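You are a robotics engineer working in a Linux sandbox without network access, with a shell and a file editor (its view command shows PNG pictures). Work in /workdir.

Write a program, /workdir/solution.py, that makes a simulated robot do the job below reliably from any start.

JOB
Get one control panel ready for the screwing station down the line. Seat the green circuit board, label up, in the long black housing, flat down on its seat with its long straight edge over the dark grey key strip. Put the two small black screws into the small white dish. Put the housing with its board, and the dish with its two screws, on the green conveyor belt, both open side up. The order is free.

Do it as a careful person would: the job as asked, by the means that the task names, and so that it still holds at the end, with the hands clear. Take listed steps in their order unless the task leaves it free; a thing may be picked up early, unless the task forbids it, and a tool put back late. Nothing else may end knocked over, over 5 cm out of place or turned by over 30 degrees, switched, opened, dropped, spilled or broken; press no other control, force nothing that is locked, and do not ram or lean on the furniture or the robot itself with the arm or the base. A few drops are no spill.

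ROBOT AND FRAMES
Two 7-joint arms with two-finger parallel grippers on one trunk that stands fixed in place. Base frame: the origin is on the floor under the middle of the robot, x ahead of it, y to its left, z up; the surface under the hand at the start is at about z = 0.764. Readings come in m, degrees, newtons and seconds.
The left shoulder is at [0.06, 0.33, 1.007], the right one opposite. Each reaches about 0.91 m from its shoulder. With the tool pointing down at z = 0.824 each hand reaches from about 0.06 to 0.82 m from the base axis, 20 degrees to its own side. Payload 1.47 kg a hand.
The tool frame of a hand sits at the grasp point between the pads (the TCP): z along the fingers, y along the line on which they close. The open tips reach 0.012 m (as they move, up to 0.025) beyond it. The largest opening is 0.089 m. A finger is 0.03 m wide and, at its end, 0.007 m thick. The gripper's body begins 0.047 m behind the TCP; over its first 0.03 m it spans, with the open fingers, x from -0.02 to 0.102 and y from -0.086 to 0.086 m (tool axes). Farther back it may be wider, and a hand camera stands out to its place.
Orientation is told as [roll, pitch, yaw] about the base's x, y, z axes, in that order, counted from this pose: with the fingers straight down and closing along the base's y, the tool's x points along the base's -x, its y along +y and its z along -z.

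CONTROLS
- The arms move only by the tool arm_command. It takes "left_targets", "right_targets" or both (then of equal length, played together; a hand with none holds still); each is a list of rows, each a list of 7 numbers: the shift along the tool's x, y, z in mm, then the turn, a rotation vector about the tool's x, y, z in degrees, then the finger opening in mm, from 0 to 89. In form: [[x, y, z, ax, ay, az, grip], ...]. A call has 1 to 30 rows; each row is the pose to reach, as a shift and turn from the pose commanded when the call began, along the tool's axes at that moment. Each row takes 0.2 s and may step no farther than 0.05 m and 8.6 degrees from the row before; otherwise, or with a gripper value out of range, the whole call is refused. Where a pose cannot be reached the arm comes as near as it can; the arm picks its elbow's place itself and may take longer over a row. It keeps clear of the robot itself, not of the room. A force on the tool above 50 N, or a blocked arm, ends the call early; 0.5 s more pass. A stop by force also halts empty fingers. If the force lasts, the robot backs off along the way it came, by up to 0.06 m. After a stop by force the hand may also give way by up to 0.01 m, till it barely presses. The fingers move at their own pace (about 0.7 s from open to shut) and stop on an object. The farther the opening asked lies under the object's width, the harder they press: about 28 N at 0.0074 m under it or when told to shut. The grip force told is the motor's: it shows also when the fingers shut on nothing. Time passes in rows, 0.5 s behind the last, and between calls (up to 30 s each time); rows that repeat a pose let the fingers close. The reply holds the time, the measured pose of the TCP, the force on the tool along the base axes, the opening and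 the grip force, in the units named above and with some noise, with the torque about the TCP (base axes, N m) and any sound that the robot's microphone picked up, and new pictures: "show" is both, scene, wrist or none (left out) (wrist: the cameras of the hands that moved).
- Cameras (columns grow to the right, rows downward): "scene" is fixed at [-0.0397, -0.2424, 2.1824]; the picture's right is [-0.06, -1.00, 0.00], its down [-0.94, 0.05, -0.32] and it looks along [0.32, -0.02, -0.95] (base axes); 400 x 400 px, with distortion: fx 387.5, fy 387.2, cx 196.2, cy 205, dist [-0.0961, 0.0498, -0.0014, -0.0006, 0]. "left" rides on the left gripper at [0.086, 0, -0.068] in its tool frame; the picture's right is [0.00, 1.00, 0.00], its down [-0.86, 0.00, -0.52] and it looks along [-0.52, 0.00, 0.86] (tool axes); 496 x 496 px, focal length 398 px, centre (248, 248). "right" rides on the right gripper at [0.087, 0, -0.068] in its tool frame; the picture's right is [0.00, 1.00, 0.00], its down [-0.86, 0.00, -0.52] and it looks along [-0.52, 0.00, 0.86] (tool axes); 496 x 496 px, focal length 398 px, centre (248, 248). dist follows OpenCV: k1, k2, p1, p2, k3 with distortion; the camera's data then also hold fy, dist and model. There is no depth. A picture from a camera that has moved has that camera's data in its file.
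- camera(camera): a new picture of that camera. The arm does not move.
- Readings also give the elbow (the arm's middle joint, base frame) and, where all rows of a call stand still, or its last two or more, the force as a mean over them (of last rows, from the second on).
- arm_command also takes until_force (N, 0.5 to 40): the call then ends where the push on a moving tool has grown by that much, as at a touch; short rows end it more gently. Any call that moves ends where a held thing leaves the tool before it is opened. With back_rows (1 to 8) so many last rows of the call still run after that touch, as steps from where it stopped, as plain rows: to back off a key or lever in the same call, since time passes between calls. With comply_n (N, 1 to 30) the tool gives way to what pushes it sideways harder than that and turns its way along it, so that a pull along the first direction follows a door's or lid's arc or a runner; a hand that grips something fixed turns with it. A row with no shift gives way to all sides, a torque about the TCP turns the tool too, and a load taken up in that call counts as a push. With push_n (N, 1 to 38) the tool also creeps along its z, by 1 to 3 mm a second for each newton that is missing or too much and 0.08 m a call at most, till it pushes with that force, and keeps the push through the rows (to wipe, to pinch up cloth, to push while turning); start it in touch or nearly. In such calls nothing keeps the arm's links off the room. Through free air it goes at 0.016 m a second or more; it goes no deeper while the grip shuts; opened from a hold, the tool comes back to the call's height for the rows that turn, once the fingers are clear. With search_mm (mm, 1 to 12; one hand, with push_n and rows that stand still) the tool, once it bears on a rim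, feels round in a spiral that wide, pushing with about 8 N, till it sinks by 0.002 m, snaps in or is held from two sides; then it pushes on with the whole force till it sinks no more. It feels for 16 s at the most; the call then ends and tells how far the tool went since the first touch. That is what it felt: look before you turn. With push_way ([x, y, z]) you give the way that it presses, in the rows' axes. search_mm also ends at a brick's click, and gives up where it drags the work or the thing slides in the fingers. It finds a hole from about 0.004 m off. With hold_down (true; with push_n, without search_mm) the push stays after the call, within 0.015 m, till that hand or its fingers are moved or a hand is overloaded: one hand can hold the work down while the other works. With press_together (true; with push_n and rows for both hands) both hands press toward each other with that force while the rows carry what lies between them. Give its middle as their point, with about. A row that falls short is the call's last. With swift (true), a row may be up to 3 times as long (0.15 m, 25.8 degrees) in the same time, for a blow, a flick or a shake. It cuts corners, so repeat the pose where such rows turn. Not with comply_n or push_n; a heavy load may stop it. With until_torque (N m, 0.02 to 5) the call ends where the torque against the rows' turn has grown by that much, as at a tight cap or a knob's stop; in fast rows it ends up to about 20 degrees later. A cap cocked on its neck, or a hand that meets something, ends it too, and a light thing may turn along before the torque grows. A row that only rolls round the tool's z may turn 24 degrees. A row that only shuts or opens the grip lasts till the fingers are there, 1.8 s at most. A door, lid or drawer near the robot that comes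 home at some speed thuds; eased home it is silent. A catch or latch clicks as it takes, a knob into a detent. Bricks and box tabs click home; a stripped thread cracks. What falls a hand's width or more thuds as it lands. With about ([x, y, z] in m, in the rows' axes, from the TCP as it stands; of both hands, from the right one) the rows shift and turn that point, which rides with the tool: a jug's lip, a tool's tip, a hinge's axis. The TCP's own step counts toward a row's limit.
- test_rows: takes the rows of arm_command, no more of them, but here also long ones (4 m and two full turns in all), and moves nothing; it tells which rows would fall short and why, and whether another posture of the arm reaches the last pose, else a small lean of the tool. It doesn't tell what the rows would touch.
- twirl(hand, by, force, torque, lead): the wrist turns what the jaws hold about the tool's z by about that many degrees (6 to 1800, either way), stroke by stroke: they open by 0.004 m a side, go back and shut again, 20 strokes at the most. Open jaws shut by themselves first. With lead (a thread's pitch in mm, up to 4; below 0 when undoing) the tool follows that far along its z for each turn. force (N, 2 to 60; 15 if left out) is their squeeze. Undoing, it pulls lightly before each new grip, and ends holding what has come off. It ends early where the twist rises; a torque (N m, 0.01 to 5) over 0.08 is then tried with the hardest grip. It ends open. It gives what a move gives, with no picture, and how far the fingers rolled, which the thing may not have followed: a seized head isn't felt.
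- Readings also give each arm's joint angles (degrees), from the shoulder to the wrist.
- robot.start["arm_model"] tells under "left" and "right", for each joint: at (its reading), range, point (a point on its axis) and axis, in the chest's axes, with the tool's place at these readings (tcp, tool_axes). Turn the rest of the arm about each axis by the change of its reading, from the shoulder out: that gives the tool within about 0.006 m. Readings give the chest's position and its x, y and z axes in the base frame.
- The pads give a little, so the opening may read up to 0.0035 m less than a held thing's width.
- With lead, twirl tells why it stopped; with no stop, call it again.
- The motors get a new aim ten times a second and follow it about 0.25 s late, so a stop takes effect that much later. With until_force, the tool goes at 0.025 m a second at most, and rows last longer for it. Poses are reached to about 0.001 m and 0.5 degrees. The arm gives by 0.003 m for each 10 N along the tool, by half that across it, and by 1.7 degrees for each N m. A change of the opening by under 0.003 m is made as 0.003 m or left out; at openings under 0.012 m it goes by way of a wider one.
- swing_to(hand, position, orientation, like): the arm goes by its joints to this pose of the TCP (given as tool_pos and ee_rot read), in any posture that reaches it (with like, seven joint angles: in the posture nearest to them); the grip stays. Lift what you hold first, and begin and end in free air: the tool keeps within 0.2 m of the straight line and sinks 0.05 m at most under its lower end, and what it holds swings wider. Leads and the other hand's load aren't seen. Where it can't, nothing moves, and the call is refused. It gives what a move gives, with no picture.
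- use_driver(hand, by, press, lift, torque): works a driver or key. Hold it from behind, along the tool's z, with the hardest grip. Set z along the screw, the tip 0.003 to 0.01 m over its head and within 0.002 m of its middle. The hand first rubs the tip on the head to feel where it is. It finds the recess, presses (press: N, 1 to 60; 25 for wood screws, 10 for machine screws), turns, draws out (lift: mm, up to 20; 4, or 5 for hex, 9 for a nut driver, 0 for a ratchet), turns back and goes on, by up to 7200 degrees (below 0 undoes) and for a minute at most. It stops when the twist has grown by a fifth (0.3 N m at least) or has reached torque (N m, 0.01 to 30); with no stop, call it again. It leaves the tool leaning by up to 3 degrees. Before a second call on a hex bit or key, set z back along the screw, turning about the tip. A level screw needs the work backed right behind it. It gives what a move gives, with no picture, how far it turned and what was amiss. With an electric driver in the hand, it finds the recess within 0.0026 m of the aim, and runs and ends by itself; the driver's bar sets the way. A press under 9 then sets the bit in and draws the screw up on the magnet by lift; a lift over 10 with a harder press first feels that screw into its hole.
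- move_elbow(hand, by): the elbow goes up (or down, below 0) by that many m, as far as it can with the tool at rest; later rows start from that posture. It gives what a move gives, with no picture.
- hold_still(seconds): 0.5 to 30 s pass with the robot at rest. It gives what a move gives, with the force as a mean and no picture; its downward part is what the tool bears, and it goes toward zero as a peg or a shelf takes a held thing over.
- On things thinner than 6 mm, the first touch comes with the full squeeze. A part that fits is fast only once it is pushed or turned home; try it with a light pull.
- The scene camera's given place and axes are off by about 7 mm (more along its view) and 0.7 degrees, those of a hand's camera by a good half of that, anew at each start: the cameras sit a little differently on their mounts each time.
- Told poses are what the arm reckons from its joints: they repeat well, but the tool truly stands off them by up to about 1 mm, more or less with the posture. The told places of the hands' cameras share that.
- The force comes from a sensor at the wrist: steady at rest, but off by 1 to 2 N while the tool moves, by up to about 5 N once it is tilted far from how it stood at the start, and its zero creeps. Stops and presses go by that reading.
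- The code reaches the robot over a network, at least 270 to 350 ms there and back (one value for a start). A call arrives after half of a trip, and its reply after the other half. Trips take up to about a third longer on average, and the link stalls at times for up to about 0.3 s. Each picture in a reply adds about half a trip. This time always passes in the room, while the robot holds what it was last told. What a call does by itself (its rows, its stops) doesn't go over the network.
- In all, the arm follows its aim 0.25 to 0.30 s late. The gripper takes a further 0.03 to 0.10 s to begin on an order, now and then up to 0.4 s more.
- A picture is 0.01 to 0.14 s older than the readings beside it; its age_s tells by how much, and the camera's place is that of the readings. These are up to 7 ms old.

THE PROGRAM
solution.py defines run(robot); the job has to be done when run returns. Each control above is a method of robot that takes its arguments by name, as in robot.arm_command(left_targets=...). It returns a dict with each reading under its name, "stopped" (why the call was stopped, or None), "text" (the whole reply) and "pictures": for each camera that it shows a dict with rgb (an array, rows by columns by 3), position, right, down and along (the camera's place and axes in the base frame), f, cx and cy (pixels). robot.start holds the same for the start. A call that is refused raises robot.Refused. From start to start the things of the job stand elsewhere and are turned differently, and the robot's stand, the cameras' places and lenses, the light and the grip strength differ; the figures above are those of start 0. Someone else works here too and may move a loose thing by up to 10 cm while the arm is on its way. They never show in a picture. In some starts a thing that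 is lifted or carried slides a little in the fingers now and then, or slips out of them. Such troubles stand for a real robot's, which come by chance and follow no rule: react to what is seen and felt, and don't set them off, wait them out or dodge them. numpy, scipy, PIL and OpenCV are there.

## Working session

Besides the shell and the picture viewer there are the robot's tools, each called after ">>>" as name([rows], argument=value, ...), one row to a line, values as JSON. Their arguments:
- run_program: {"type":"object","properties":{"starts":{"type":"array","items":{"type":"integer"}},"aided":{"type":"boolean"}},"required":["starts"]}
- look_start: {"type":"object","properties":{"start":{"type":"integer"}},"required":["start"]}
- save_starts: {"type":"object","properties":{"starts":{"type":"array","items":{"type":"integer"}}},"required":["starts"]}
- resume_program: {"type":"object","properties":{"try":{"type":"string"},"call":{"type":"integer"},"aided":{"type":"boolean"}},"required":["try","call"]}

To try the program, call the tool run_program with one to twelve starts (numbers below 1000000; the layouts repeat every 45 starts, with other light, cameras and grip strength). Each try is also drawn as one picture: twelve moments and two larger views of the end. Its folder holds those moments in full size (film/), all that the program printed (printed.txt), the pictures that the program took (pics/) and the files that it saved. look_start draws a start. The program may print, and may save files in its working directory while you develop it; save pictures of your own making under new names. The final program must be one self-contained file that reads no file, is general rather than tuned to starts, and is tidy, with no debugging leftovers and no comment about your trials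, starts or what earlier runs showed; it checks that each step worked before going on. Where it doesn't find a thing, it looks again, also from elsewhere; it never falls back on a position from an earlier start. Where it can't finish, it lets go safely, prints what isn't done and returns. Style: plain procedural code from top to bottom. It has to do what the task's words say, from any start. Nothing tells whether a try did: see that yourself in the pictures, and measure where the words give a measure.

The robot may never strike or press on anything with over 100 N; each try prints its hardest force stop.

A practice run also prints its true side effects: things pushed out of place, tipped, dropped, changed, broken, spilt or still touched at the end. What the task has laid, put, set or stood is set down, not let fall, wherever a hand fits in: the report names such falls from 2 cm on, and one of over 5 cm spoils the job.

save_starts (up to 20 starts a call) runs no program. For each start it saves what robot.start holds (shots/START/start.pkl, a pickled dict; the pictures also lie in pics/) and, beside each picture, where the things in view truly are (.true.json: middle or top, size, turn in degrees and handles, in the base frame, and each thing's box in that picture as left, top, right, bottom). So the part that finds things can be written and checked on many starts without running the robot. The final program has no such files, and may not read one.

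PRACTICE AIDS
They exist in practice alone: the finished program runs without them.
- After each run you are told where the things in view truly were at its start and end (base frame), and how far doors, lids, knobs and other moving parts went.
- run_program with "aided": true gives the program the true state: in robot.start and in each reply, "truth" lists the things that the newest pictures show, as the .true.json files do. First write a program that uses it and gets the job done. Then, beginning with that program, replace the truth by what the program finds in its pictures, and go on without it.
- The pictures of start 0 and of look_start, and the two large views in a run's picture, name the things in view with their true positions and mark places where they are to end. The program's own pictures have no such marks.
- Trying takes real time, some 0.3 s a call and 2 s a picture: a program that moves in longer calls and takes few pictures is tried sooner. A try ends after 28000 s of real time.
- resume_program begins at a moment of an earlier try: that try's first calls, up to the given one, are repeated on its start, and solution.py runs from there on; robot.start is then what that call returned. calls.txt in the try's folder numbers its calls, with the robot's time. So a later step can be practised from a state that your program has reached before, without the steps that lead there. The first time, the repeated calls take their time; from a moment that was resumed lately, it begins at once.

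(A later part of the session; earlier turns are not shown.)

View /workdir/view/a.png

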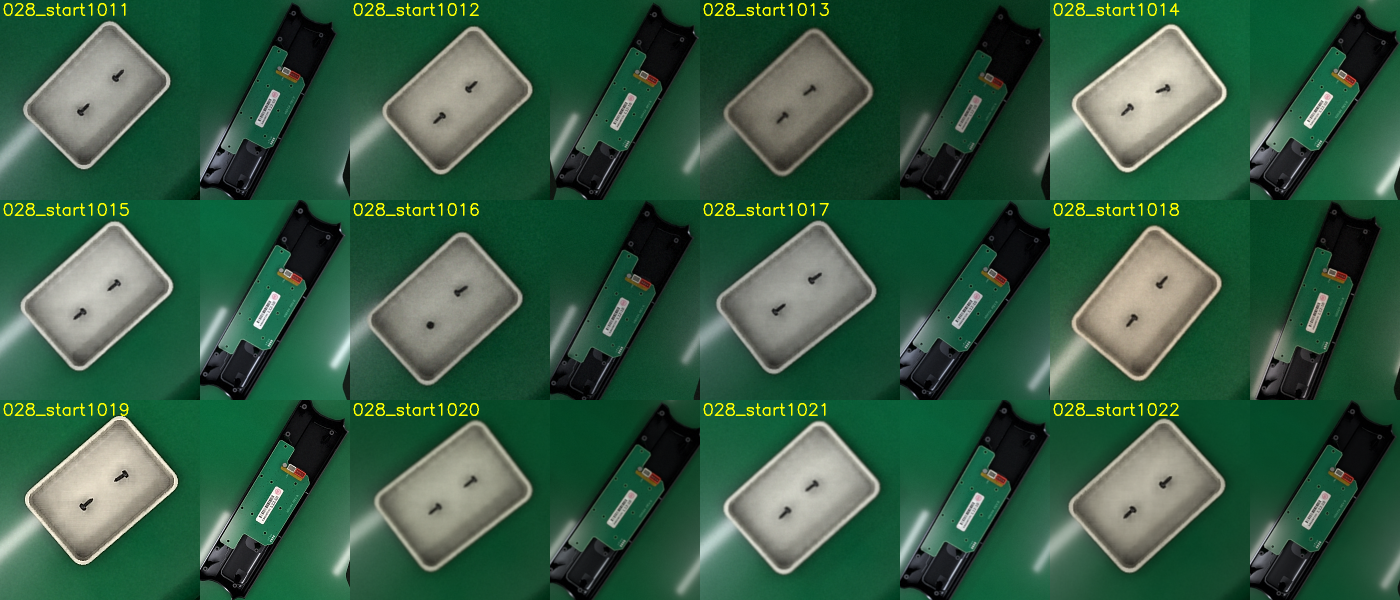

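```bash
cd /workdir && for s in 1012 1014 1015 1016 1018 1021 1022; do echo "== $s"; cat runs/028_start$s/printed.txt | cut -c1-200; done; ls runs/028_start1014; head -5 runs/028_start1014/calls.txt | cut -c1-300
```

```text
== 1012
Setback: the screw slipped out of the fingers
Setback: the right hand was stopped in row 5 (right hand): the held thing left the tool; the commanded pose is now the measured one
The panel and its screws are on the belt.
== 1014
Setback: it found no way there; nothing moved
Setback: a screw is not in sight
The panel and its screws are on the belt.
== 1015
Setback: the right hand was stopped in row 2 (right hand): the held thing left the tool; the commanded pose is now the measured one
Setback: the fingers did not get hold of the screw
The panel and its screws are on the belt.
== 1016
Setback: the right hand was stopped in row 6 (right hand): the held thing left the tool; the commanded pose is now the measured one
Setback: the right hand was stopped in row 5 (right hand): the held thing left the tool; the commanded pose is now the measured one
The panel and its screws are on the belt.
== 1018
Setback: the right hand was stopped in row 14 (right hand): the held thing left the tool; the commanded pose is now the measured one
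The panel and its screws are on the belt.
== 1021
Setback: the fingers did not get hold of the board
Setback: the screw slipped out of the fingers
The panel and its screws are on the belt.
== 1022
Setback: the screw slipped out of the fingers
Setback: the fingers did not get hold of the screw
The panel and its screws are on the belt.
calls.txt
film
film.png
pics
printed.txt
solution.py
1 3.9 s swing_to
2 6.8 s swing_to
3 10.1 s swing_to
4 11.2 s arm_command
5 13.3 s swing_to
```

```bash
cd /workdir && cat solution.py | sed -n 1,420p
```

```text
"""Gets one control panel and its two screws ready on the conveyor belt.

Poses are 4 x 4 matrices in the base frame, in metres. A hand's pose has its origin at the
TCP, z up into the wrist, x toward the hand's camera and y along the line on which the
fingers close. A part's pose has its origin under the part's middle, where it stands, and
y along its length. The shapes of the parts and the finger openings are in millimetres.
"""
from collections import Counter

import cv2
import numpy as np
from scipy.optimize import least_squares
from scipy.spatial.transform import Rotation

MM = 0.001
MAT_Z = 0.760
BELT_Z = 0.764
SAFE_Z = 0.90
CARRY = 0.042
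ROUNDS = 16
PATIENCE = 6

SHOULDER = {"left": np.array([0.06, 0.33]), "right": np.array([0.06, -0.33])}
PARK = {"left": (0.33, 0.42, 1.06, -90), "right": (0.36, -0.55, 1.06, -30)}
REACH = 0.68
CAMERA_AT = np.array([0.086, 0.0, 0.068])
CAMERA_SLANT = 31.1
TOOL_SIGNS = np.array([1, -1, -1, 1, -1, -1])

# The housing has its key strip, and the board its long straight edge, on the side of +x.
BOSSES = [(21.7, -70.3, 14.6), (21.7, 67.8, 14.6), (13.6, -24.2, 14.6), (13.6, 22.2, 14.6),
          (28.3, -24.3, 14.6), (28.4, 22.3, 14.6), (-12.8, -38.3, 14.6), (-12.8, -2.3, 14.6),
          (-12.8, 34.7, 14.6)]
POSTS = [(-16.9, -108.2, 28.6), (26.1, -119.1, 22.6), (25.7, -80.2, 29.8), (-13.8, 55.6, 30.6),
         (-13.8, 106.7, 30.4), (27.7, 78.6, 29.9), (27.7, 108.5, 28.0)]
KEYS = [(21.2, y, 11.1) for y in (-57.2, -34.5, -12.3, 10.5, 32.2, 54.6)]
SEAT_AT = np.array([1.5, 0.3, 11.9])
BOARD_TOP = 4.1
CONNECTOR_GRIP = np.array([-5.0, -50.5, 28.6])
HOLES = [(19.8, 67.9), (19.8, -70.2), (11.8, 22.3), (26.4, 22.3), (11.8, -24.4), (26.4, -24.4),
         (-14.8, 34.8), (-14.8, -2.3), (-14.8, -38.4)]
# Edges of the board and of its label: start, end, number of points, heading away from the green.
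STRAIGHT_EDGE = [((29.15, -68), (29.15, 68), 18, 0)]
OTHER_EDGES = [((-29.15, -42), (-29.15, 38), 11, 180),
               ((14, -73.75), (25, -73.75), 3, -90), ((14, 73.6), (25, 73.6), 3, 90),
               ((8.9, -68), (8.9, -62), 2, 180), ((8.9, 55), (8.9, 68), 3, 180),
               ((-18, 48.3), (2, 48.3), 4, 90), ((-7.1, -19), (-7.1, 23), 6, 0),
               ((4.75, -19), (4.75, 23), 6, 180), ((-3.5, -23.3), (1.2, -23.3), 2, 90),
               ((-3.5, 27.0), (1.2, 27.0), 2, -90)]
RIM = [((28.8, -32), (28.8, 32), 9, 0), ((-28.8, -32), (-28.8, 32), 9, 180),
       ((-20, 41.3), (20, 41.3), 6, 90), ((-20, -41.3), (20, -41.3), 6, -90)]
DISH_HEIGHT = 0.018
DISH_FLOOR = 0.0025

cell = {}


class Setback(Exception):
    """A step did not work out; it has to begin again with a new look."""


# ---------------------------------------------------------------- poses and shapes

def frame(x=0.0, y=0.0, z=0.0, yaw=0.0, pitch=0.0, roll=0.0):
    pose = np.eye(4)
    pose[:3, :3] = Rotation.from_euler("xyz", [roll, pitch, yaw], degrees=True).as_matrix()
    pose[:3, 3] = x, y, z
    return pose


def shifted(step):
    """The pose for a shift (mm) followed by a rotation vector (degrees)."""
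    pose = frame(*(MM * np.asarray(step[:3])))
    pose[:3, :3] = Rotation.from_rotvec(step[3:], degrees=True).as_matrix()
    return pose


def step_between(start, end):
    """The shift (mm) and the rotation vector (degrees) from one pose to another."""
    change = np.linalg.inv(start) @ end
    return np.r_[change[:3, 3] / MM, Rotation.from_matrix(change[:3, :3]).as_rotvec(degrees=True)]


def apply(pose, points):
    return np.asarray(points) @ pose[:3, :3].T + pose[:3, 3]


def heading(pose):
    return np.degrees(np.arctan2(pose[1, 0], pose[0, 0]))


def lean(pose):
    return np.degrees(np.arccos(np.clip(pose[2, 2], -1, 1)))


def wrap(angle):
    return (angle + 180) % 360 - 180


def gap(first, second):
    return np.linalg.norm(first[:2, 3] - second[:2, 3])


def raised(pose, height):
    return frame(z=height) @ pose


def upright(pose, z):
    return frame(*pose[:2, 3], z, heading(pose))


def local(pose, points):
    """The x and y (mm) of points of the base frame in a pose's own axes."""
    inside = apply(np.linalg.inv(pose), points) / MM
    return inside[..., 0], inside[..., 1]


def grid(half_x, half_y, pitch):
    count_x, count_y = round(half_x / pitch), round(half_y / pitch)
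    return np.mgrid[-count_x:count_x + 1, -count_y:count_y + 1].astype(np.float32) * pitch


def spread(pose, x, y):
    """The reverse of local."""
    return apply(pose, MM * np.stack([x, y, 0 * x], axis=-1))


def box(x, y, half_x, half_y, corner=0.0):
    """Distance from a rectangle with rounded corners, below 0 inside it."""
    u, v = np.abs(x) - half_x + corner, np.abs(y) - half_y + corner
    return np.hypot(np.maximum(u, 0), np.maximum(v, 0)) + np.minimum(np.maximum(u, v), 0) - corner


def board_edge(x, y):
    body = np.maximum(box(x, y + 2.8, 29.3, 51.3), (np.abs(y + 2.8) - x - 73.6) * 0.707)
    return np.minimum(body, box(x - 19.0, y, 10.3, 73.9, 2.5))


def board_print(x, y):
    """Distance from the label and the connector, which are not green."""
    return np.minimum(box(x + 1.15, y - 1.85, 5.85, 25.15, 1.0), box(x + 4.0, y + 50.0, 16.0, 5.0))


def housing_edge(x, y):
    return box(x, y, 35.0, 127.0)


def dish_edge(x, y):
    return box(x, y, 30.0, 42.5, 6.0)


def board_stencil(x, y):
    edge = board_edge(x, y)
    return np.where(edge < 0, np.where(board_print(x, y) < 0, -2.5, 1.0), -1.0 * (edge < 10))


def housing_stencil(x, y):
    edge = housing_edge(x, y)
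    return np.where(edge < 0, np.where(np.abs(y) > 76, 1.0, 0.15), -1.0 * (edge < 10))


def dish_stencil(x, y):
    off_rim = np.abs(dish_edge(x, y) + 1.2)
    return np.where(off_rim < 1.3, 1.0, -0.4 * (off_rim > 2.0) * (off_rim < 5.0))


def ring_stencil(inner, outer):
    distance = np.hypot(*grid(outer + 1.3, outer + 1.3, 0.2))
    ring = ((distance >= inner) & (distance < outer)).astype(np.float32)
    return cv2.GaussianBlur(ring, (0, 0), 1.5)


# ---------------------------------------------------------------- pictures

def make_view(hand, picture, pose, opening):
    """A picture as layers of light and greenness, with its camera and a mask of the fingers."""
    rgb = picture["rgb"].astype(np.float32)
    if hand not in cell["white"]:
        total = rgb.sum(axis=2)
        low, high = np.percentile(total, [65, 90])
        cell["white"][hand] = np.median(rgb[(total >= low) & (total <= high)], axis=0)
    red, green, blue = np.moveaxis(rgb / cell["white"][hand], 2, 0)
    camera = frame(*picture["position"])
    axes = np.stack([picture["right"], picture["down"], picture["along"]], axis=1)
    camera[:3, :3] = Rotation.from_matrix(axes).as_matrix()
    view = {"hand": hand, "camera": camera, "f": picture["f"],
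            "centre": np.array([picture["cx"], picture["cy"]]) - 0.5,
            "red": red, "light": (red + green + blue) / 3, "green": green - (red + blue) / 2,
            "tint": np.maximum(np.abs(red - green), np.abs(blue - green))}
    hidden = np.zeros(red.shape, np.uint8)
    for side in (-1, 1):
        for link in (((14, 7, 0), (16, 17, 48)), ((17, 20, 45), (20, 40, 72))):
            corners = [(front * x, side * (opening / 2 + y), z - finger_length(opening))
                       for x, outer, z in link for y in (0, outer) for front in (-1, 1)]
            pixels = project(view, apply(pose, MM * np.array(corners)))
            cv2.fillConvexPoly(hidden, cv2.convexHull(pixels.astype(np.int32)), 1)
    margin = 15 if hand in cell["mount"] else 49
    view["clear"] = 1 - cv2.dilate(hidden, np.ones((margin, margin))).astype(np.float32)
    return view


def finger_length(opening):
    """How far the finger tips reach beyond the TCP (mm)."""
    return np.interp(opening, [30, 50, 70, 89], [24.7, 22.6, 18.3, 12.0])


def true_camera(view):
    return view["camera"] @ cell["mount"].get(view["hand"], np.eye(4))


def project(view, points, camera=None):
    camera = true_camera(view) if camera is None else camera
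    seen = (np.asarray(points) - camera[:3, 3]) @ camera[:3, :3]
    return seen[..., :2] / np.maximum(seen[..., 2:], 0.01) * view["f"] + view["centre"]


def flatten(view, layer, plane, x, y):
    """A layer as it lies on the plane z = 0 of a pose, and where it can be seen there."""
    pixels = project(view, spread(plane, x, y)).astype(np.float32)
    return (cv2.remap(layer, pixels, None, cv2.INTER_LINEAR, borderMode=cv2.BORDER_REPLICATE),
            cv2.remap(view["clear"], pixels, None, cv2.INTER_NEAREST))


def soft(value, low, high):
    """From -1 at low to 1 at high."""
    return np.clip(2 * (value - low) / (high - low) - 1, -1, 1).astype(np.float32)


def disc(size):
    return cv2.getStructuringElement(cv2.MORPH_ELLIPSE, (size, size))


def greenness(view):
    return soft(view["green"] / (view["light"] + 0.1), 0.05, 0.25)


def green_field(view, plane, x, y):
    return flatten(view, greenness(view), plane, x, y)


def dark_field(view, plane, x, y):
    """What is black; the floor in front of the table and what the board hides do not count."""
    dark, clear = flatten(view, soft(-view["light"], -0.6, -0.3), plane, x, y)
    green, _ = green_field(view, plane, x, y)
    eye = true_camera(view)[:3, 3]
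    points = (eye + (spread(plane, x, y) - eye) * (eye[2] - MAT_Z) / (eye[2] - plane[2, 3]))[..., :2]
    low, high = cell["mat"]
    floor = (points[..., 0] < low[0] + 0.005) & (points[..., 1] > cell["belt_edge"])
    board = (green > 0) & ((points > low) & (points < high)).all(axis=-1)
    return np.minimum(dark, -green), clear * ~floor * ~board


def rim_field(view, plane, x, y):
    light, clear = flatten(view, view["light"], plane, x, y)
    ridge = cv2.morphologyEx(light, cv2.MORPH_TOPHAT, disc(7))
    return np.clip(ridge / 0.08, 0, 1) * (light > 0.5), clear


def mat_field(view, plane, x, y):
    return flatten(view, soft(view["light"] - 2 * view["tint"], 0.35, 0.55), plane, x, y)


def mosaic(views, field, plane, x, y):
    """The mean of a field over the views that see each point; 0 where none does."""
    parts = [field(view, plane, x, y) for view in views]
    return sum(value * clear for value, clear in parts) / np.maximum(sum(clear for _, clear in parts), 1)


def sweep(views, field, stencil, plane, half, pitch, yaws):
    """Where and how well a stencil fits best on a level plane, over the given turns."""
    x, y = grid(*half, pitch)
    seen = mosaic(views, field, plane, x, y)
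    u, v = grid(145, 145, pitch)
    size = np.hypot(u, v)[stencil(u, v) != 0].max()
    u, v = grid(size, size, pitch)
    best = -np.inf, None
    for yaw in yaws:
        cos, sin = np.cos(np.radians(yaw)), np.sin(np.radians(yaw))
        kernel = stencil(cos * u + sin * v, cos * v - sin * u).astype(np.float32)
        kernel /= np.abs(kernel).sum()
        scores = cv2.filter2D(seen, -1, kernel, borderType=cv2.BORDER_CONSTANT)
        at = np.unravel_index(scores.argmax(), scores.shape)
        if scores[at] > best[0]:
            best = scores[at], plane @ frame(MM * x[at], MM * y[at], 0, yaw)
    return best


def match_rings(view, pose, rings, search):
    """The round marks of a part that show within search mm of their place.

    Each match is the mark's point on the part, its pixel, and the ways in which it counts.
    """
    matches = []
    for point, layer, stencil in rings:
        half = 0.2 * (len(stencil) // 2)
        plane = pose @ frame(*(MM * np.array(point)))
        patch, clear = flatten(view, view[layer], plane, *grid(half + search, half + search, 0.2))
        scores = cv2.matchTemplate(patch, stencil, cv2.TM_CCOEFF_NORMED)
        row, column = np.unravel_index(scores.argmax(), scores.shape)
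        whole = clear[row:row + len(stencil), column:column + len(stencil)].all()
        within = 0 < row < len(scores) - 1 and 0 < column < len(scores) - 1
        if scores[row, column] > 0.55 and whole and within:
            shift = 0.2 * MM * (np.array([row, column]) - len(scores) // 2)
            matches.append((point, project(view, apply(plane, [*shift, 0])), np.eye(2)))
    return matches


def line_match(view, point, plane, shift):
    """A match for a point on a line, which counts only across that line."""
    pixel, further = project(view, apply(plane, [[MM * shift, 0, 0], [MM * shift, MM, 0]]))
    way = (further - pixel) / np.linalg.norm(further - pixel)
    return point, pixel, np.eye(2) - np.outer(way, way)


def profile(view, layer, plane, search):
    """A layer along the x of a plane in tenths of a mm, to 2.4 mm beyond the search."""
    patch, clear = flatten(view, view[layer], plane, *grid(search + 2.4, 2.0, 0.1))
    return cv2.GaussianBlur(patch.mean(axis=1), (0, 0), 1.5).ravel(), clear.all(axis=1)


def match_edges(view, pose, edges, search):
    """The same for points where the board's green gives way to its pale border or its label."""
    matches = []
    for point, outward in edges:
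        plane = pose @ frame(*(MM * np.array(point)), outward)
        (red, clear), (green, _) = (profile(view, layer, plane, search) for layer in ("red", "green"))
        at = np.arange(24, len(red) - 24)
        rise, drop = red[at + 3] - red[at - 3], green[at - 12] - green[at + 24]
        best = (rise * np.clip(drop, 0, 0.1)).argmax()
        if min(rise[best], drop[best]) > 0.04 and 0 < best < len(at) - 1 and clear[best + 14:best + 34].all():
            matches.append(line_match(view, point, plane, 0.1 * best - search))
    return matches


def match_rim(view, pose, rim, search):
    """The same for points on the bright rim of the dish."""
    matches = []
    for point, outward in rim:
        plane = pose @ frame(*(MM * np.array(point)), outward)
        light, clear = profile(view, "light", plane, search)
        at = np.arange(24, len(light) - 24)
        inner, outer = light[at] - light[at - 20], light[at] - light[at + 20]
        best = (np.minimum(inner, 0.15) + np.minimum(outer, 0.15) + np.minimum(inner, outer)).argmax()
        if min(inner[best], outer[best]) > 0.02 and 0 < best < len(at) - 1 and clear[best + 4:best + 44].all():
            matches.append(line_match(view, point, plane, 0.1 * best - search))
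    return matches


def fit_part(views, pose, marks, freedom, searches=(5, 2), mount_freedom=(0,) * 6):
    """Fits a part's pose to its marks; returns it with the number of marks that agree.

    freedom tells how far the pose may be off (mm, degrees). With mount_freedom the way in
    which the camera sits on its mount is fitted, too.
    """
    hand, first = views[0]["hand"], pose
    mount = cell["mount"].get(hand, np.eye(4))
    scale = np.r_[freedom, mount_freedom]

    def misses(unknown):
        step = unknown * scale
        part, seat = first @ shifted(step[:6]), mount @ shifted(step[6:])
        return np.concatenate([
            np.einsum("nij,nj->ni", ways, project(view, apply(part, MM * points), view["camera"] @ seat) - pixels)
            for view, points, pixels, ways in found])

    def errors(unknown):
        miss = misses(unknown)
        damped = miss / (1 + (miss ** 2).sum(axis=1, keepdims=True) / softness ** 2) ** 0.4
        return np.r_[damped.ravel() / 0.4, unknown]

    unknown = np.zeros(12)
    for search in searches:
        found = []
        for view in views:
            matches = [hit for match, items in marks for hit in match(view, pose, items, search)]
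            if matches:
                found.append((view, *map(np.array, zip(*matches))))
        if not found:
            return first, 0
        for softness in (3.0 * search, 1.0):
            unknown = least_squares(errors, unknown, max_nfev=30).x
        pose = first @ shifted(unknown[:6] * scale[:6])
        if any(mount_freedom):
            cell["mount"][hand] = mount @ shifted(unknown[6:] * scale[6:])
    return pose, int((np.linalg.norm(misses(unknown), axis=1) < 1.5).sum())


def along_lines(lines, z):
    return [((x, y, z), outward) for start, end, count, outward in lines for x, y in np.linspace(start, end, count)]


HOUSING_MARKS = [(match_rings, [(point, "light", ring_stencil(*radii)) for points, radii in (
    (BOSSES, (1.0, 2.2)), (POSTS, (1.2, 2.6)), (KEYS, (0.0, 3.6))) for point in points])]
# In the housing, the wall hides the board's straight edge.
SEATED_MARKS = [(match_rings, [((*hole, BOARD_TOP), "green", -ring_stencil(0.0, 1.45)) for hole in HOLES]),
                (match_edges, along_lines(OTHER_EDGES, BOARD_TOP))]
BOARD_MARKS = SEATED_MARKS + [(match_edges, along_lines(STRAIGHT_EDGE, BOARD_TOP))]
DISH_MARKS = [(match_rim, along_lines(RIM, DISH_HEIGHT / MM))]


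# ---------------------------------------------------------------- finding the things

def on_belt(pose, edge_of=None):
    """Whether a part's middle, or with its outline all of it, lies over the belt."""
    if edge_of is None:
        return pose[1, 3] < cell["belt_edge"]
    x, y = grid(40, 130, 5)
    return spread(pose, x, y)[edge_of(x, y) <= 0][:, 1].max() < cell["belt_edge"] - 0.015


def ground(pose):
    return BELT_Z if on_belt(pose) else MAT_Z


def lane():
    """The x along which things pass between the mat and the belt, in front of the screwdriver."""
    return cell["mat"][0, 0] + 0.04


def find_belt_edge(view):
```

```bash
cd /workdir && cat solution.py | sed -n 420,830p
```

```text
def find_belt_edge(view):
    """The y at which the wide green belt begins."""
    plane = frame(*view["camera"][:2, 3], BELT_Z)
    x, y = grid(60, 220, 2)
    green = (mosaic([view], green_field, plane, x + 100, y) > 0).mean(axis=0) > 0.5
    first = green.argmax()
    edge = first + np.argmin(np.r_[green[first:], False])
    if not first + 80 < edge < len(green):
        raise Setback("the edge of the belt is not in sight")
    return plane[1, 3] + MM * y[0, edge]


def find_mat(views, plane, half):
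    """The lowest and the highest x and y of the white mat."""
    x, y = grid(*half, 3)
    white = cv2.morphologyEx(np.uint8(mosaic(views, mat_field, plane, x, y) > 0), cv2.MORPH_OPEN, disc(9))
    rows, columns = (np.flatnonzero(count > 0.35 * count.max()) for count in (white.sum(axis=1), white.sum(axis=0)))
    if len(rows) < 50 or len(columns) < 50:
        raise Setback("the mat is not in sight")
    return spread(plane, x, y)[rows[[0, -1]], columns[[0, -1]], :2]


def spot_board(views, near, half, pitch):
    score, pose = sweep(views, green_field, board_stencil, upright(near, near[2, 3] + MM * BOARD_TOP),
                        half, pitch, range(0, 360, 4))
    return raised(pose, -MM * BOARD_TOP) if score > 0.4 else None


def spot_housing(views, near, half, pitch):
    score, pose = sweep(views, dark_field, housing_stencil, upright(near, MAT_Z + 0.026),
                        half, pitch, range(-90, 90, 2))
    return upright(pose, ground(pose)) if score > 0.3 else None


def spot_dish(views):
    """Where the dish's rim fits best in any of the views."""
    fits = [sweep([view], rim_field, dish_stencil, frame(*view["camera"][:2, 3], BELT_Z + DISH_HEIGHT),
                  (240, 240), 1, range(-90, 90, 3)) for view in views]
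    dish = max(fits, key=lambda fit: fit[0])[1]
    return upright(dish, ground(dish))


def measure_dish(views, near):
    """The dish's pose, or None; it takes several views to tell whether it lies askew."""
    freedom = (5, 5, 6, 6, 6, 3) if len(views) > 1 else (5, 5, 0.5, 0.1, 0.1, 3)
    guesses = [upright(near, ground(near))] + [spot_dish([view]) for view in views]
    dish, agree = max((fit_part(views, guess, DISH_MARKS, freedom, (6, 3, 1.5)) for guess in guesses),
                      key=lambda fit: fit[1])
    return dish if agree >= 18 * len(views) else None


def measure_board(views, near):
    """The board's whole pose, also where it lies askew, or None."""
    board = spot_board(views[:1], near, (170, 170), 1.5)
    if board is not None:
        board, agree = fit_part(views, board, BOARD_MARKS, (8, 8, 20, 10, 10, 4), (5, 3, 1.5))
        if agree >= 24 * len(views):
            return board
    return None


def without_green(view):
    return dict(view, clear=view["clear"] * (cv2.blur(view["green"], (3, 3)) < 0.1))


def measure_housing(views, near, hints=()):
    """The housing's whole pose, with the key strip on the side of +x, or None."""
    guesses, outline = list(hints), spot_housing(views, near, (220, 220), 1.5)
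    if outline is not None:
        guesses += [outline @ frame(MM * aside, yaw=turn) for aside in (0, -6, 6) for turn in (0, 180)]
    views = [without_green(view) for view in views]
    fits = [fit_part(views, guess, HOUSING_MARKS, (8, 8, 10, 4, 4, 3), (6, 4, 2)) for guess in guesses]
    housing, agree = max(fits, key=lambda fit: fit[1], default=(None, 0))
    return housing if agree >= 4 + 2 * len(views) else None


def off_seat(board, housing):
    """How far (mm, degrees) the board is off its seat, along and about each axis."""
    return np.abs(step_between(housing @ frame(*(MM * SEAT_AT)), board))


def is_seated(views, board, housing, slack=1.0):
    """Whether the board lies in its place, with neither end standing up from the seat."""
    board, agree = fit_part(views, board, SEATED_MARKS, (3, 3, 3, 3, 3, 3), (3, 1.5))
    highest = spread(np.linalg.inv(housing) @ board, *grid(15, 75, 15))[..., 2].max() / MM - SEAT_AT[2]
    in_place = (off_seat(board, housing) < slack * np.array([3, 3, 2, 2, 4, 2])).all()
    return agree >= 15 * len(views) and in_place and highest < 1.8 * slack


def spot_screws(view, near, half, palest=0.55):
    """Small black blobs on white or green: the pose of each, with x along it, and its area."""
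    plane = frame(*near[:2, 3], ground(near) + 0.003)
    x, y = grid(half, half, 0.5)
    (light, clear), (tint, _), (green, _) = (flatten(view, view[layer], plane, x, y)
                                             for layer in ("light", "tint", "green"))
    light = cv2.blur(light, (3, 3))
    plain = ((light > 0.3) & (tint < 0.2 * light)) | (green > 0.1)
    behind = cv2.morphologyEx(light, cv2.MORPH_CLOSE, disc(29))
    _, labels, stats, centres = cv2.connectedComponentsWithStats(np.uint8(light < 0.65 * behind))
    distance = np.hypot(*grid(14, 14, 0.5))
    ring = (distance > 8) & (distance < 12)
    screws = []
    for label in np.flatnonzero((stats[:, cv2.CC_STAT_AREA] > 30) & (stats[:, 2:4].max(axis=1) < 50)):
        column, row = np.round(centres[label]).astype(int)
        window = np.s_[max(row - 28, 0):row + 29, max(column - 28, 0):column + 29]
        if light[window].shape != ring.shape or plain[window][ring].mean() < 0.6:
            continue
        patch = light[window] / np.median(light[window][ring])
        shade = np.maximum(patch, light[window] / (behind[window] + 0.02))
        core = np.unravel_index(np.where(labels[window] == label, shade, 9).argmin(), shade.shape)
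        pieces = cv2.connectedComponents(np.uint8(shade < min((1 + shade[core]) / 2, 2 * palest - 0.35)))[1]
        blob = pieces == pieces[core]
        area, length = blob.sum() / 4, 2 * distance[blob].max()
        single = shade[core] < palest and 12 < area < 40 and length < 17
        pair = shade[core] < 0.42 and 30 < area < 100 and length < 26 and plain[window][ring].mean() > 0.9
        # A corner of a larger dark thing has no pale border all round.
        border = patch[cv2.dilate(np.uint8(blob), disc(11)) > cv2.dilate(np.uint8(blob), disc(5))]
        if (single or pair) and (border > 0.25 + 0.75 * patch[core]).mean() > 0.82 and clear[window][blob].all():
            points = np.stack([x[window][blob], y[window][blob]], axis=1)
            along = np.linalg.eigh(np.cov(points.T))[1][:, 1]
            pose = plane @ frame(*(MM * points.mean(axis=0)), 0, np.degrees(np.arctan2(along[1], along[0])))
            screws.append((upright(pose, ground(pose)), area))
    return screws


def covers(part, edge_of, pose, margin):
    return part is not None and edge_of(*local(part, pose[:3, 3])) < margin


def bare(views, plane, x, y):
    """Where there is nothing but white or green ground."""
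    return (mosaic(views, mat_field, plane, x, y) > 0) | (mosaic(views, green_field, plane, x, y) > 0)


def loose_screws(views, scene):
    """What looks like a screw on the mat or the belt, the likeliest first."""
    low, high = cell["mat"][:, 0]
    blobs = [(abs(area - 26), screw) for view in views for screw, area in spot_screws(view, view["camera"], 240)
             if bare([view], screw, *grid(12, 12, 2)).mean() > 0.56]
    screws = []
    for _, screw in sorted(blobs, key=lambda blob: blob[0]):
        over_table = on_belt(screw) or low - 0.01 < screw[0, 3] < high + 0.04
        taken = (covers(scene["dish"], dish_edge, screw, 0) or covers(scene["board"], board_edge, screw, 4)
                 or covers(scene["housing"], housing_edge, screw, -5))
        if over_table and not taken and all(gap(screw, other) > 0.012 for other in screws):
            screws.append(screw)
    return screws


def screws_in(dish, view):
    """The screws in the dish; two that touch are told apart by their size."""
    return [screw for screw, area in spot_screws(view, dish, 70, palest=0.42) if covers(dish, dish_edge, screw, -1)
            for _ in range(1 if area < 40 else 2)]


def clearance(free):
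    return cv2.distanceTransform(free, cv2.DIST_L2, 5) - cv2.distanceTransform(1 - free, cv2.DIST_L2, 5)


def room_map(views, near, half, dish, mine):
    """A function that tells how far (mm) points are from all that is no bare mat or belt.

    Within such things it is below 0. mine tells which points belong to the thing that is to be moved.
    """
    plane = frame(*near[:2, 3], ground(near))
    x, y = grid(*half, 1)
    points = spread(plane, x, y)
    free = cv2.medianBlur(np.uint8(bare(views, plane, x, y)), 3) > 0
    if dish is not None:
        free &= dish_edge(*local(dish, points)) > 0
    free = np.uint8(free | mine(points))
    # Bare metal looks like the mat, so narrow gaps between things count for little.
    wide = np.minimum(*(cv2.morphologyEx(free, cv2.MORPH_OPEN, np.ones(shape)) for shape in ((1, 47), (47, 1))))
    room, sure = clearance(free), clearance(wide)
    room = np.minimum(room, np.maximum(sure, 0.1 * sure) + np.clip(room / 5, 0, 1.5))

    def room_at(places):
        rows, columns = (np.clip(np.round(value + size).astype(int), 0, 2 * size)
                         for value, size in zip(local(plane, places), half))
        return room[rows, columns]

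    return room_at


# ---------------------------------------------------------------- moving the hands

def hand_pose(hand):
    roll, pitch, yaw = cell["reply"][hand + "_ee_rot"]
    return frame(*cell["reply"][hand + "_tool_pos"], yaw, pitch, roll) @ frame(yaw=180)


def width(hand):
    return cell["reply"][hand + "_width"] / MM


def bearing(hand, pose):
    x, y = pose[:2, 3] - SHOULDER[hand]
    return np.degrees(np.arctan2(y, x))


def radius(hand, pose):
    return np.linalg.norm(pose[:2, 3] - SHOULDER[hand])


def wrist_turn(hand, pose):
    """About how far the right wrist, or the left one the other way, is turned in a pose."""
    return wrap(bearing(hand, pose) - heading(pose))


def command(hand, poses, **options):
    """Sends a hand through up to 30 poses and returns why it was stopped, if it was."""
    here = hand_pose(hand)
    rows = [np.r_[step_between(here, pose) * TOOL_SIGNS, cell["opening"][hand]].tolist() for pose in poses]
    cell["reply"] = cell["robot"].arm_command(**{hand + "_targets": rows}, **options)
    return cell["reply"]["stopped"]


def grip(hand, opening):
    cell["opening"][hand] = opening
    command(hand, [hand_pose(hand)] * 2)


def line(start, end, stride):
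    step = step_between(start, end)
    count = int(np.ceil(max(np.linalg.norm(step[:3]) / stride, np.linalg.norm(step[3:]) / 6, 1)))
    return [start @ shifted(step * k / count) for k in range(1, count + 1)]


def move(hand, *goals, stride=25):
    poses = [pose for start, end in zip([hand_pose(hand), *goals], goals) for pose in line(start, end, stride)]
    for first in range(0, len(poses), 28):
        stopped = command(hand, poses[first:first + 28])
        if stopped:
            raise Setback(f"the {hand} hand was {stopped}")
    off = step_between(hand_pose(hand), goals[-1])
    if np.linalg.norm(off[:3]) > 8 or np.linalg.norm(off[3:]) > 4:
        raise Setback(f"the {hand} hand fell short of its goal")


def lower(hand, goal, beyond):
    """Lowers a hand to a touch, slowly near the goal; returns how far above it (mm) it ends."""
    for _ in range(2):
        here = hand_pose(hand)
        near = raised(goal, np.clip(here[2, 3] - goal[2, 3], -beyond, 0.004))
        poses = line(here, near, 5) + line(near, raised(goal, -beyond), max(1.5, beyond / MM / 10))
        stopped = command(hand, poses[:30], until_force=4)
        height = (hand_pose(hand)[2, 3] - goal[2, 3]) / MM
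        if not stopped or height < 1.5:
            break
    return height


def fly(hand, goal, opening=89):
    """Takes an empty hand to a pose by way of a safe height, with the elbow up."""
    here = hand_pose(hand)
    if here[2, 3] < SAFE_Z - 0.01:
        move(hand, raised(here, SAFE_Z - here[2, 3]))
    if opening != cell["opening"][hand]:
        grip(hand, opening)
    above = raised(goal, max(SAFE_Z - goal[2, 3], 0))
    if goal[2, 3] < SAFE_Z:
        above[:2, 3] += (SHOULDER[hand] - goal[:2, 3]) * max(1 - REACH / radius(hand, goal), 0)
    side = 1 if hand == "right" else -1
    posture = np.array([side * bearing(hand, goal), 0, 0, 120, 0, 60,
                        side * np.clip(wrist_turn(hand, goal), -160, 160)])
    angles = Rotation.from_matrix((above @ frame(yaw=180))[:3, :3]).as_euler("xyz", degrees=True)
    cell["reply"] = cell["robot"].swing_to(hand=hand, position=above[:3, 3].tolist(),
                                           orientation=angles.tolist(), like=posture.tolist())
    if cell["reply"]["stopped"]:
        raise Setback(f"the {hand} hand was {cell['reply']['stopped']}")
    if goal[2, 3] < SAFE_Z:
        move(hand, goal)


def park(hand):
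    if gap(hand_pose(hand), frame(*PARK[hand])) > 0.01:
        fly(hand, frame(*PARK[hand]))


def look(hand):
    command(hand, [hand_pose(hand)], show="wrist")
    return make_view(hand, cell["reply"]["pictures"][hand], hand_pose(hand), width(hand))


def look_at(hand, target, distance, turn=0, tilt=0):
    """A picture of a place from above; near the shoulder and far from it the view has to slant."""
    tilt = max(tilt, min(200 * (0.47 - radius(hand, target)), CAMERA_SLANT))
    tilt = min(tilt, 200 * (0.76 - radius(hand, target)))
    sight = frame(*target[:3, 3], bearing(hand, target) + turn, tilt) @ frame(z=distance)
    fly(hand, sight @ frame(pitch=-CAMERA_SLANT) @ frame(*-CAMERA_AT))
    return look(hand)


def look_around(hand, target):
    return [look_at(hand, target, 0.25, turn, tilt) for turn, tilt in ((0, 0), (-75, 20), (75, 20))]


def holds(hand):
    return hand in cell["held"] and width(hand) > cell["opening"][hand] + 1.5


def take(hand, name, part, opening, least, most):
    """Shuts the fingers on a part of a known width."""
    before = cell["opening"][hand]
    grip(hand, opening)
    if not least < width(hand) < most:
        grip(hand, before)
        raise Setback(f"the fingers did not get hold of the {name}")
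    here = hand_pose(hand)
    cell["held"][hand] = {"name": name, "release": before, "from": here, "way": [],
                          "part": np.linalg.inv(here) @ part}


def carry(hand, goal):
    """Moves a held part's middle on a straight line, turning it the way that the wrist has room for."""
    held, here = cell["held"][hand], hand_pose(hand)
    held["way"].append(here)
    wrist = cell["reply"][hand + "_joint angles"][6] * (1 if hand == "right" else -1)
    wrist += bearing(hand, goal) - bearing(hand, here)
    turn = min(wrap(heading(goal) - heading(here)) + np.array([0, -360, 360]), key=lambda by: abs(wrist - by))
    start, end = ((pose @ held["part"])[:3, 3] for pose in (here, goal))
    shares = np.linspace(0, 1, int(abs(turn) // 35) + 2)[1:-1]
    move(hand, *[frame(*(start + share * (end - start)), share * turn) @ frame(*-start) @ here for share in shares],
         goal)
    if not holds(hand):
        raise Setback(f"the {held['name']} slipped out of the fingers")


def transport(hand, goal):
    """Carries a part, by way of the lane where it goes onto the belt or leaves it."""
    start, end = ((pose @ cell["held"][hand]["part"])[:3, 3] for pose in (hand_pose(hand), goal))
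    edge = cell["belt_edge"]
    if (start[1] < edge) != (end[1] < edge):
        for y in (start[1], end[1]):
            carry(hand, frame(lane() - end[0], (y if y < edge else max(y, edge + 0.22)) - end[1]) @ goal)
    carry(hand, goal)


def release(hand, opening=None):
    """Opens the fingers and draws them straight back."""
    held = cell["held"].pop(hand)
    grip(hand, held["release"] if opening is None else opening)
    move(hand, hand_pose(hand) @ frame(z=0.04), stride=12)


def put_back(hand):
    """After a setback: sets down what the hand still holds, where it was taken if that works."""
    held = cell["held"][hand]
    if holds(hand):
        try:
            for pose in held["way"][:0:-1]:
                carry(hand, pose)
        except (Setback, cell["robot"].Refused) as trouble:
            print("On the way back:", trouble)
    part = hand_pose(hand) @ held["part"]
    cell["last"][held["name"]] = upright(part, ground(part))
    if holds(hand):
        lower(hand, raised(hand_pose(hand), held["from"][2, 3] - hand_pose(hand)[2, 3]), 0.02)
        release(hand)
    else:
        grip(hand, cell["held"].pop(hand)["release"])


# ---------------------------------------------------------------- looking the work over

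def survey(number):
    """Looks over the mat and the belt, from other places in each round."""
    shift_x, shift_y = [(0, 0), (0.03, -0.03), (-0.03, 0.03), (0.03, 0.03), (-0.03, -0.03)][number % 5]

    def overview(x, y):
        place = frame(x + shift_x, y + shift_y, MAT_Z)
        return look_at("right", place, 0.38, turn=-bearing("right", place))

    middle, half = frame(0.46, -0.31, MAT_Z), (380, 650)
    views = [overview(0.55, y) for y in (0.11, -0.11, -0.33)]
    if "mat" not in cell:
        cell["mat"] = find_mat(views, middle, half)
    views.append(overview(lane() - 0.06, -0.68))
    if "belt_edge" not in cell:
        cell["belt_edge"] = find_belt_edge(views[-1])
    board = spot_board(views, middle, half, 2)
    housing = None if board is None else spot_housing(views, board, (150, 150), 2)
    if housing is None or gap(housing, board) > 0.02:
        housing = spot_housing(views, middle, half, 2)
    scene = dict(cell["scene"], views=views, board=board, housing=None, seated=False)
    for near in (housing, cell["last"].get("housing")):
        if near is not None and scene["housing"] is None:
            attempt(inspect_panel, scene, near)
    if "right" not in cell["mount"]:
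        raise Setback("the housing is not in sight")
    scene["dish"] = spot_dish(views)
    scene["screws"] = loose_screws(views, scene)
    return scene


def calibrate(views, near, measure, marks, agree_needed):
    """Fits the way in which a camera sits on its mount to views of a part that lies flat."""
    hand = views[0]["hand"]
    seen = [(view, measure([view], near)) for view in views]
    seen = [(view, pose) for view, pose in seen if pose is not None]
    if len(seen) < 2:
        raise Setback(f"the {hand} camera has too few clear views")
    # Each view shows the part off its true place by the camera's shift on its mount.
    terms = np.vstack([np.c_[-view["camera"][:3, :3], np.eye(3, 2)] for view, _ in seen])
    places = np.concatenate([pose[:3, 3] - (0, 0, ground(pose)) for _, pose in seen])
    *shift, x, y = np.linalg.lstsq(terms, places, rcond=None)[0]
    cell["mount"][hand] = frame(*shift)
    pose = frame(x, y, ground(seen[0][1]), heading(seen[0][1]))
    _, agree = fit_part(views, pose, marks, (5, 5, 0.3, 0.05, 0.05, 2), (5, 3, 2), (5, 5, 8, 0.4, 0.4, 0.4))
    if agree < agree_needed:
        del cell["mount"][hand]
```

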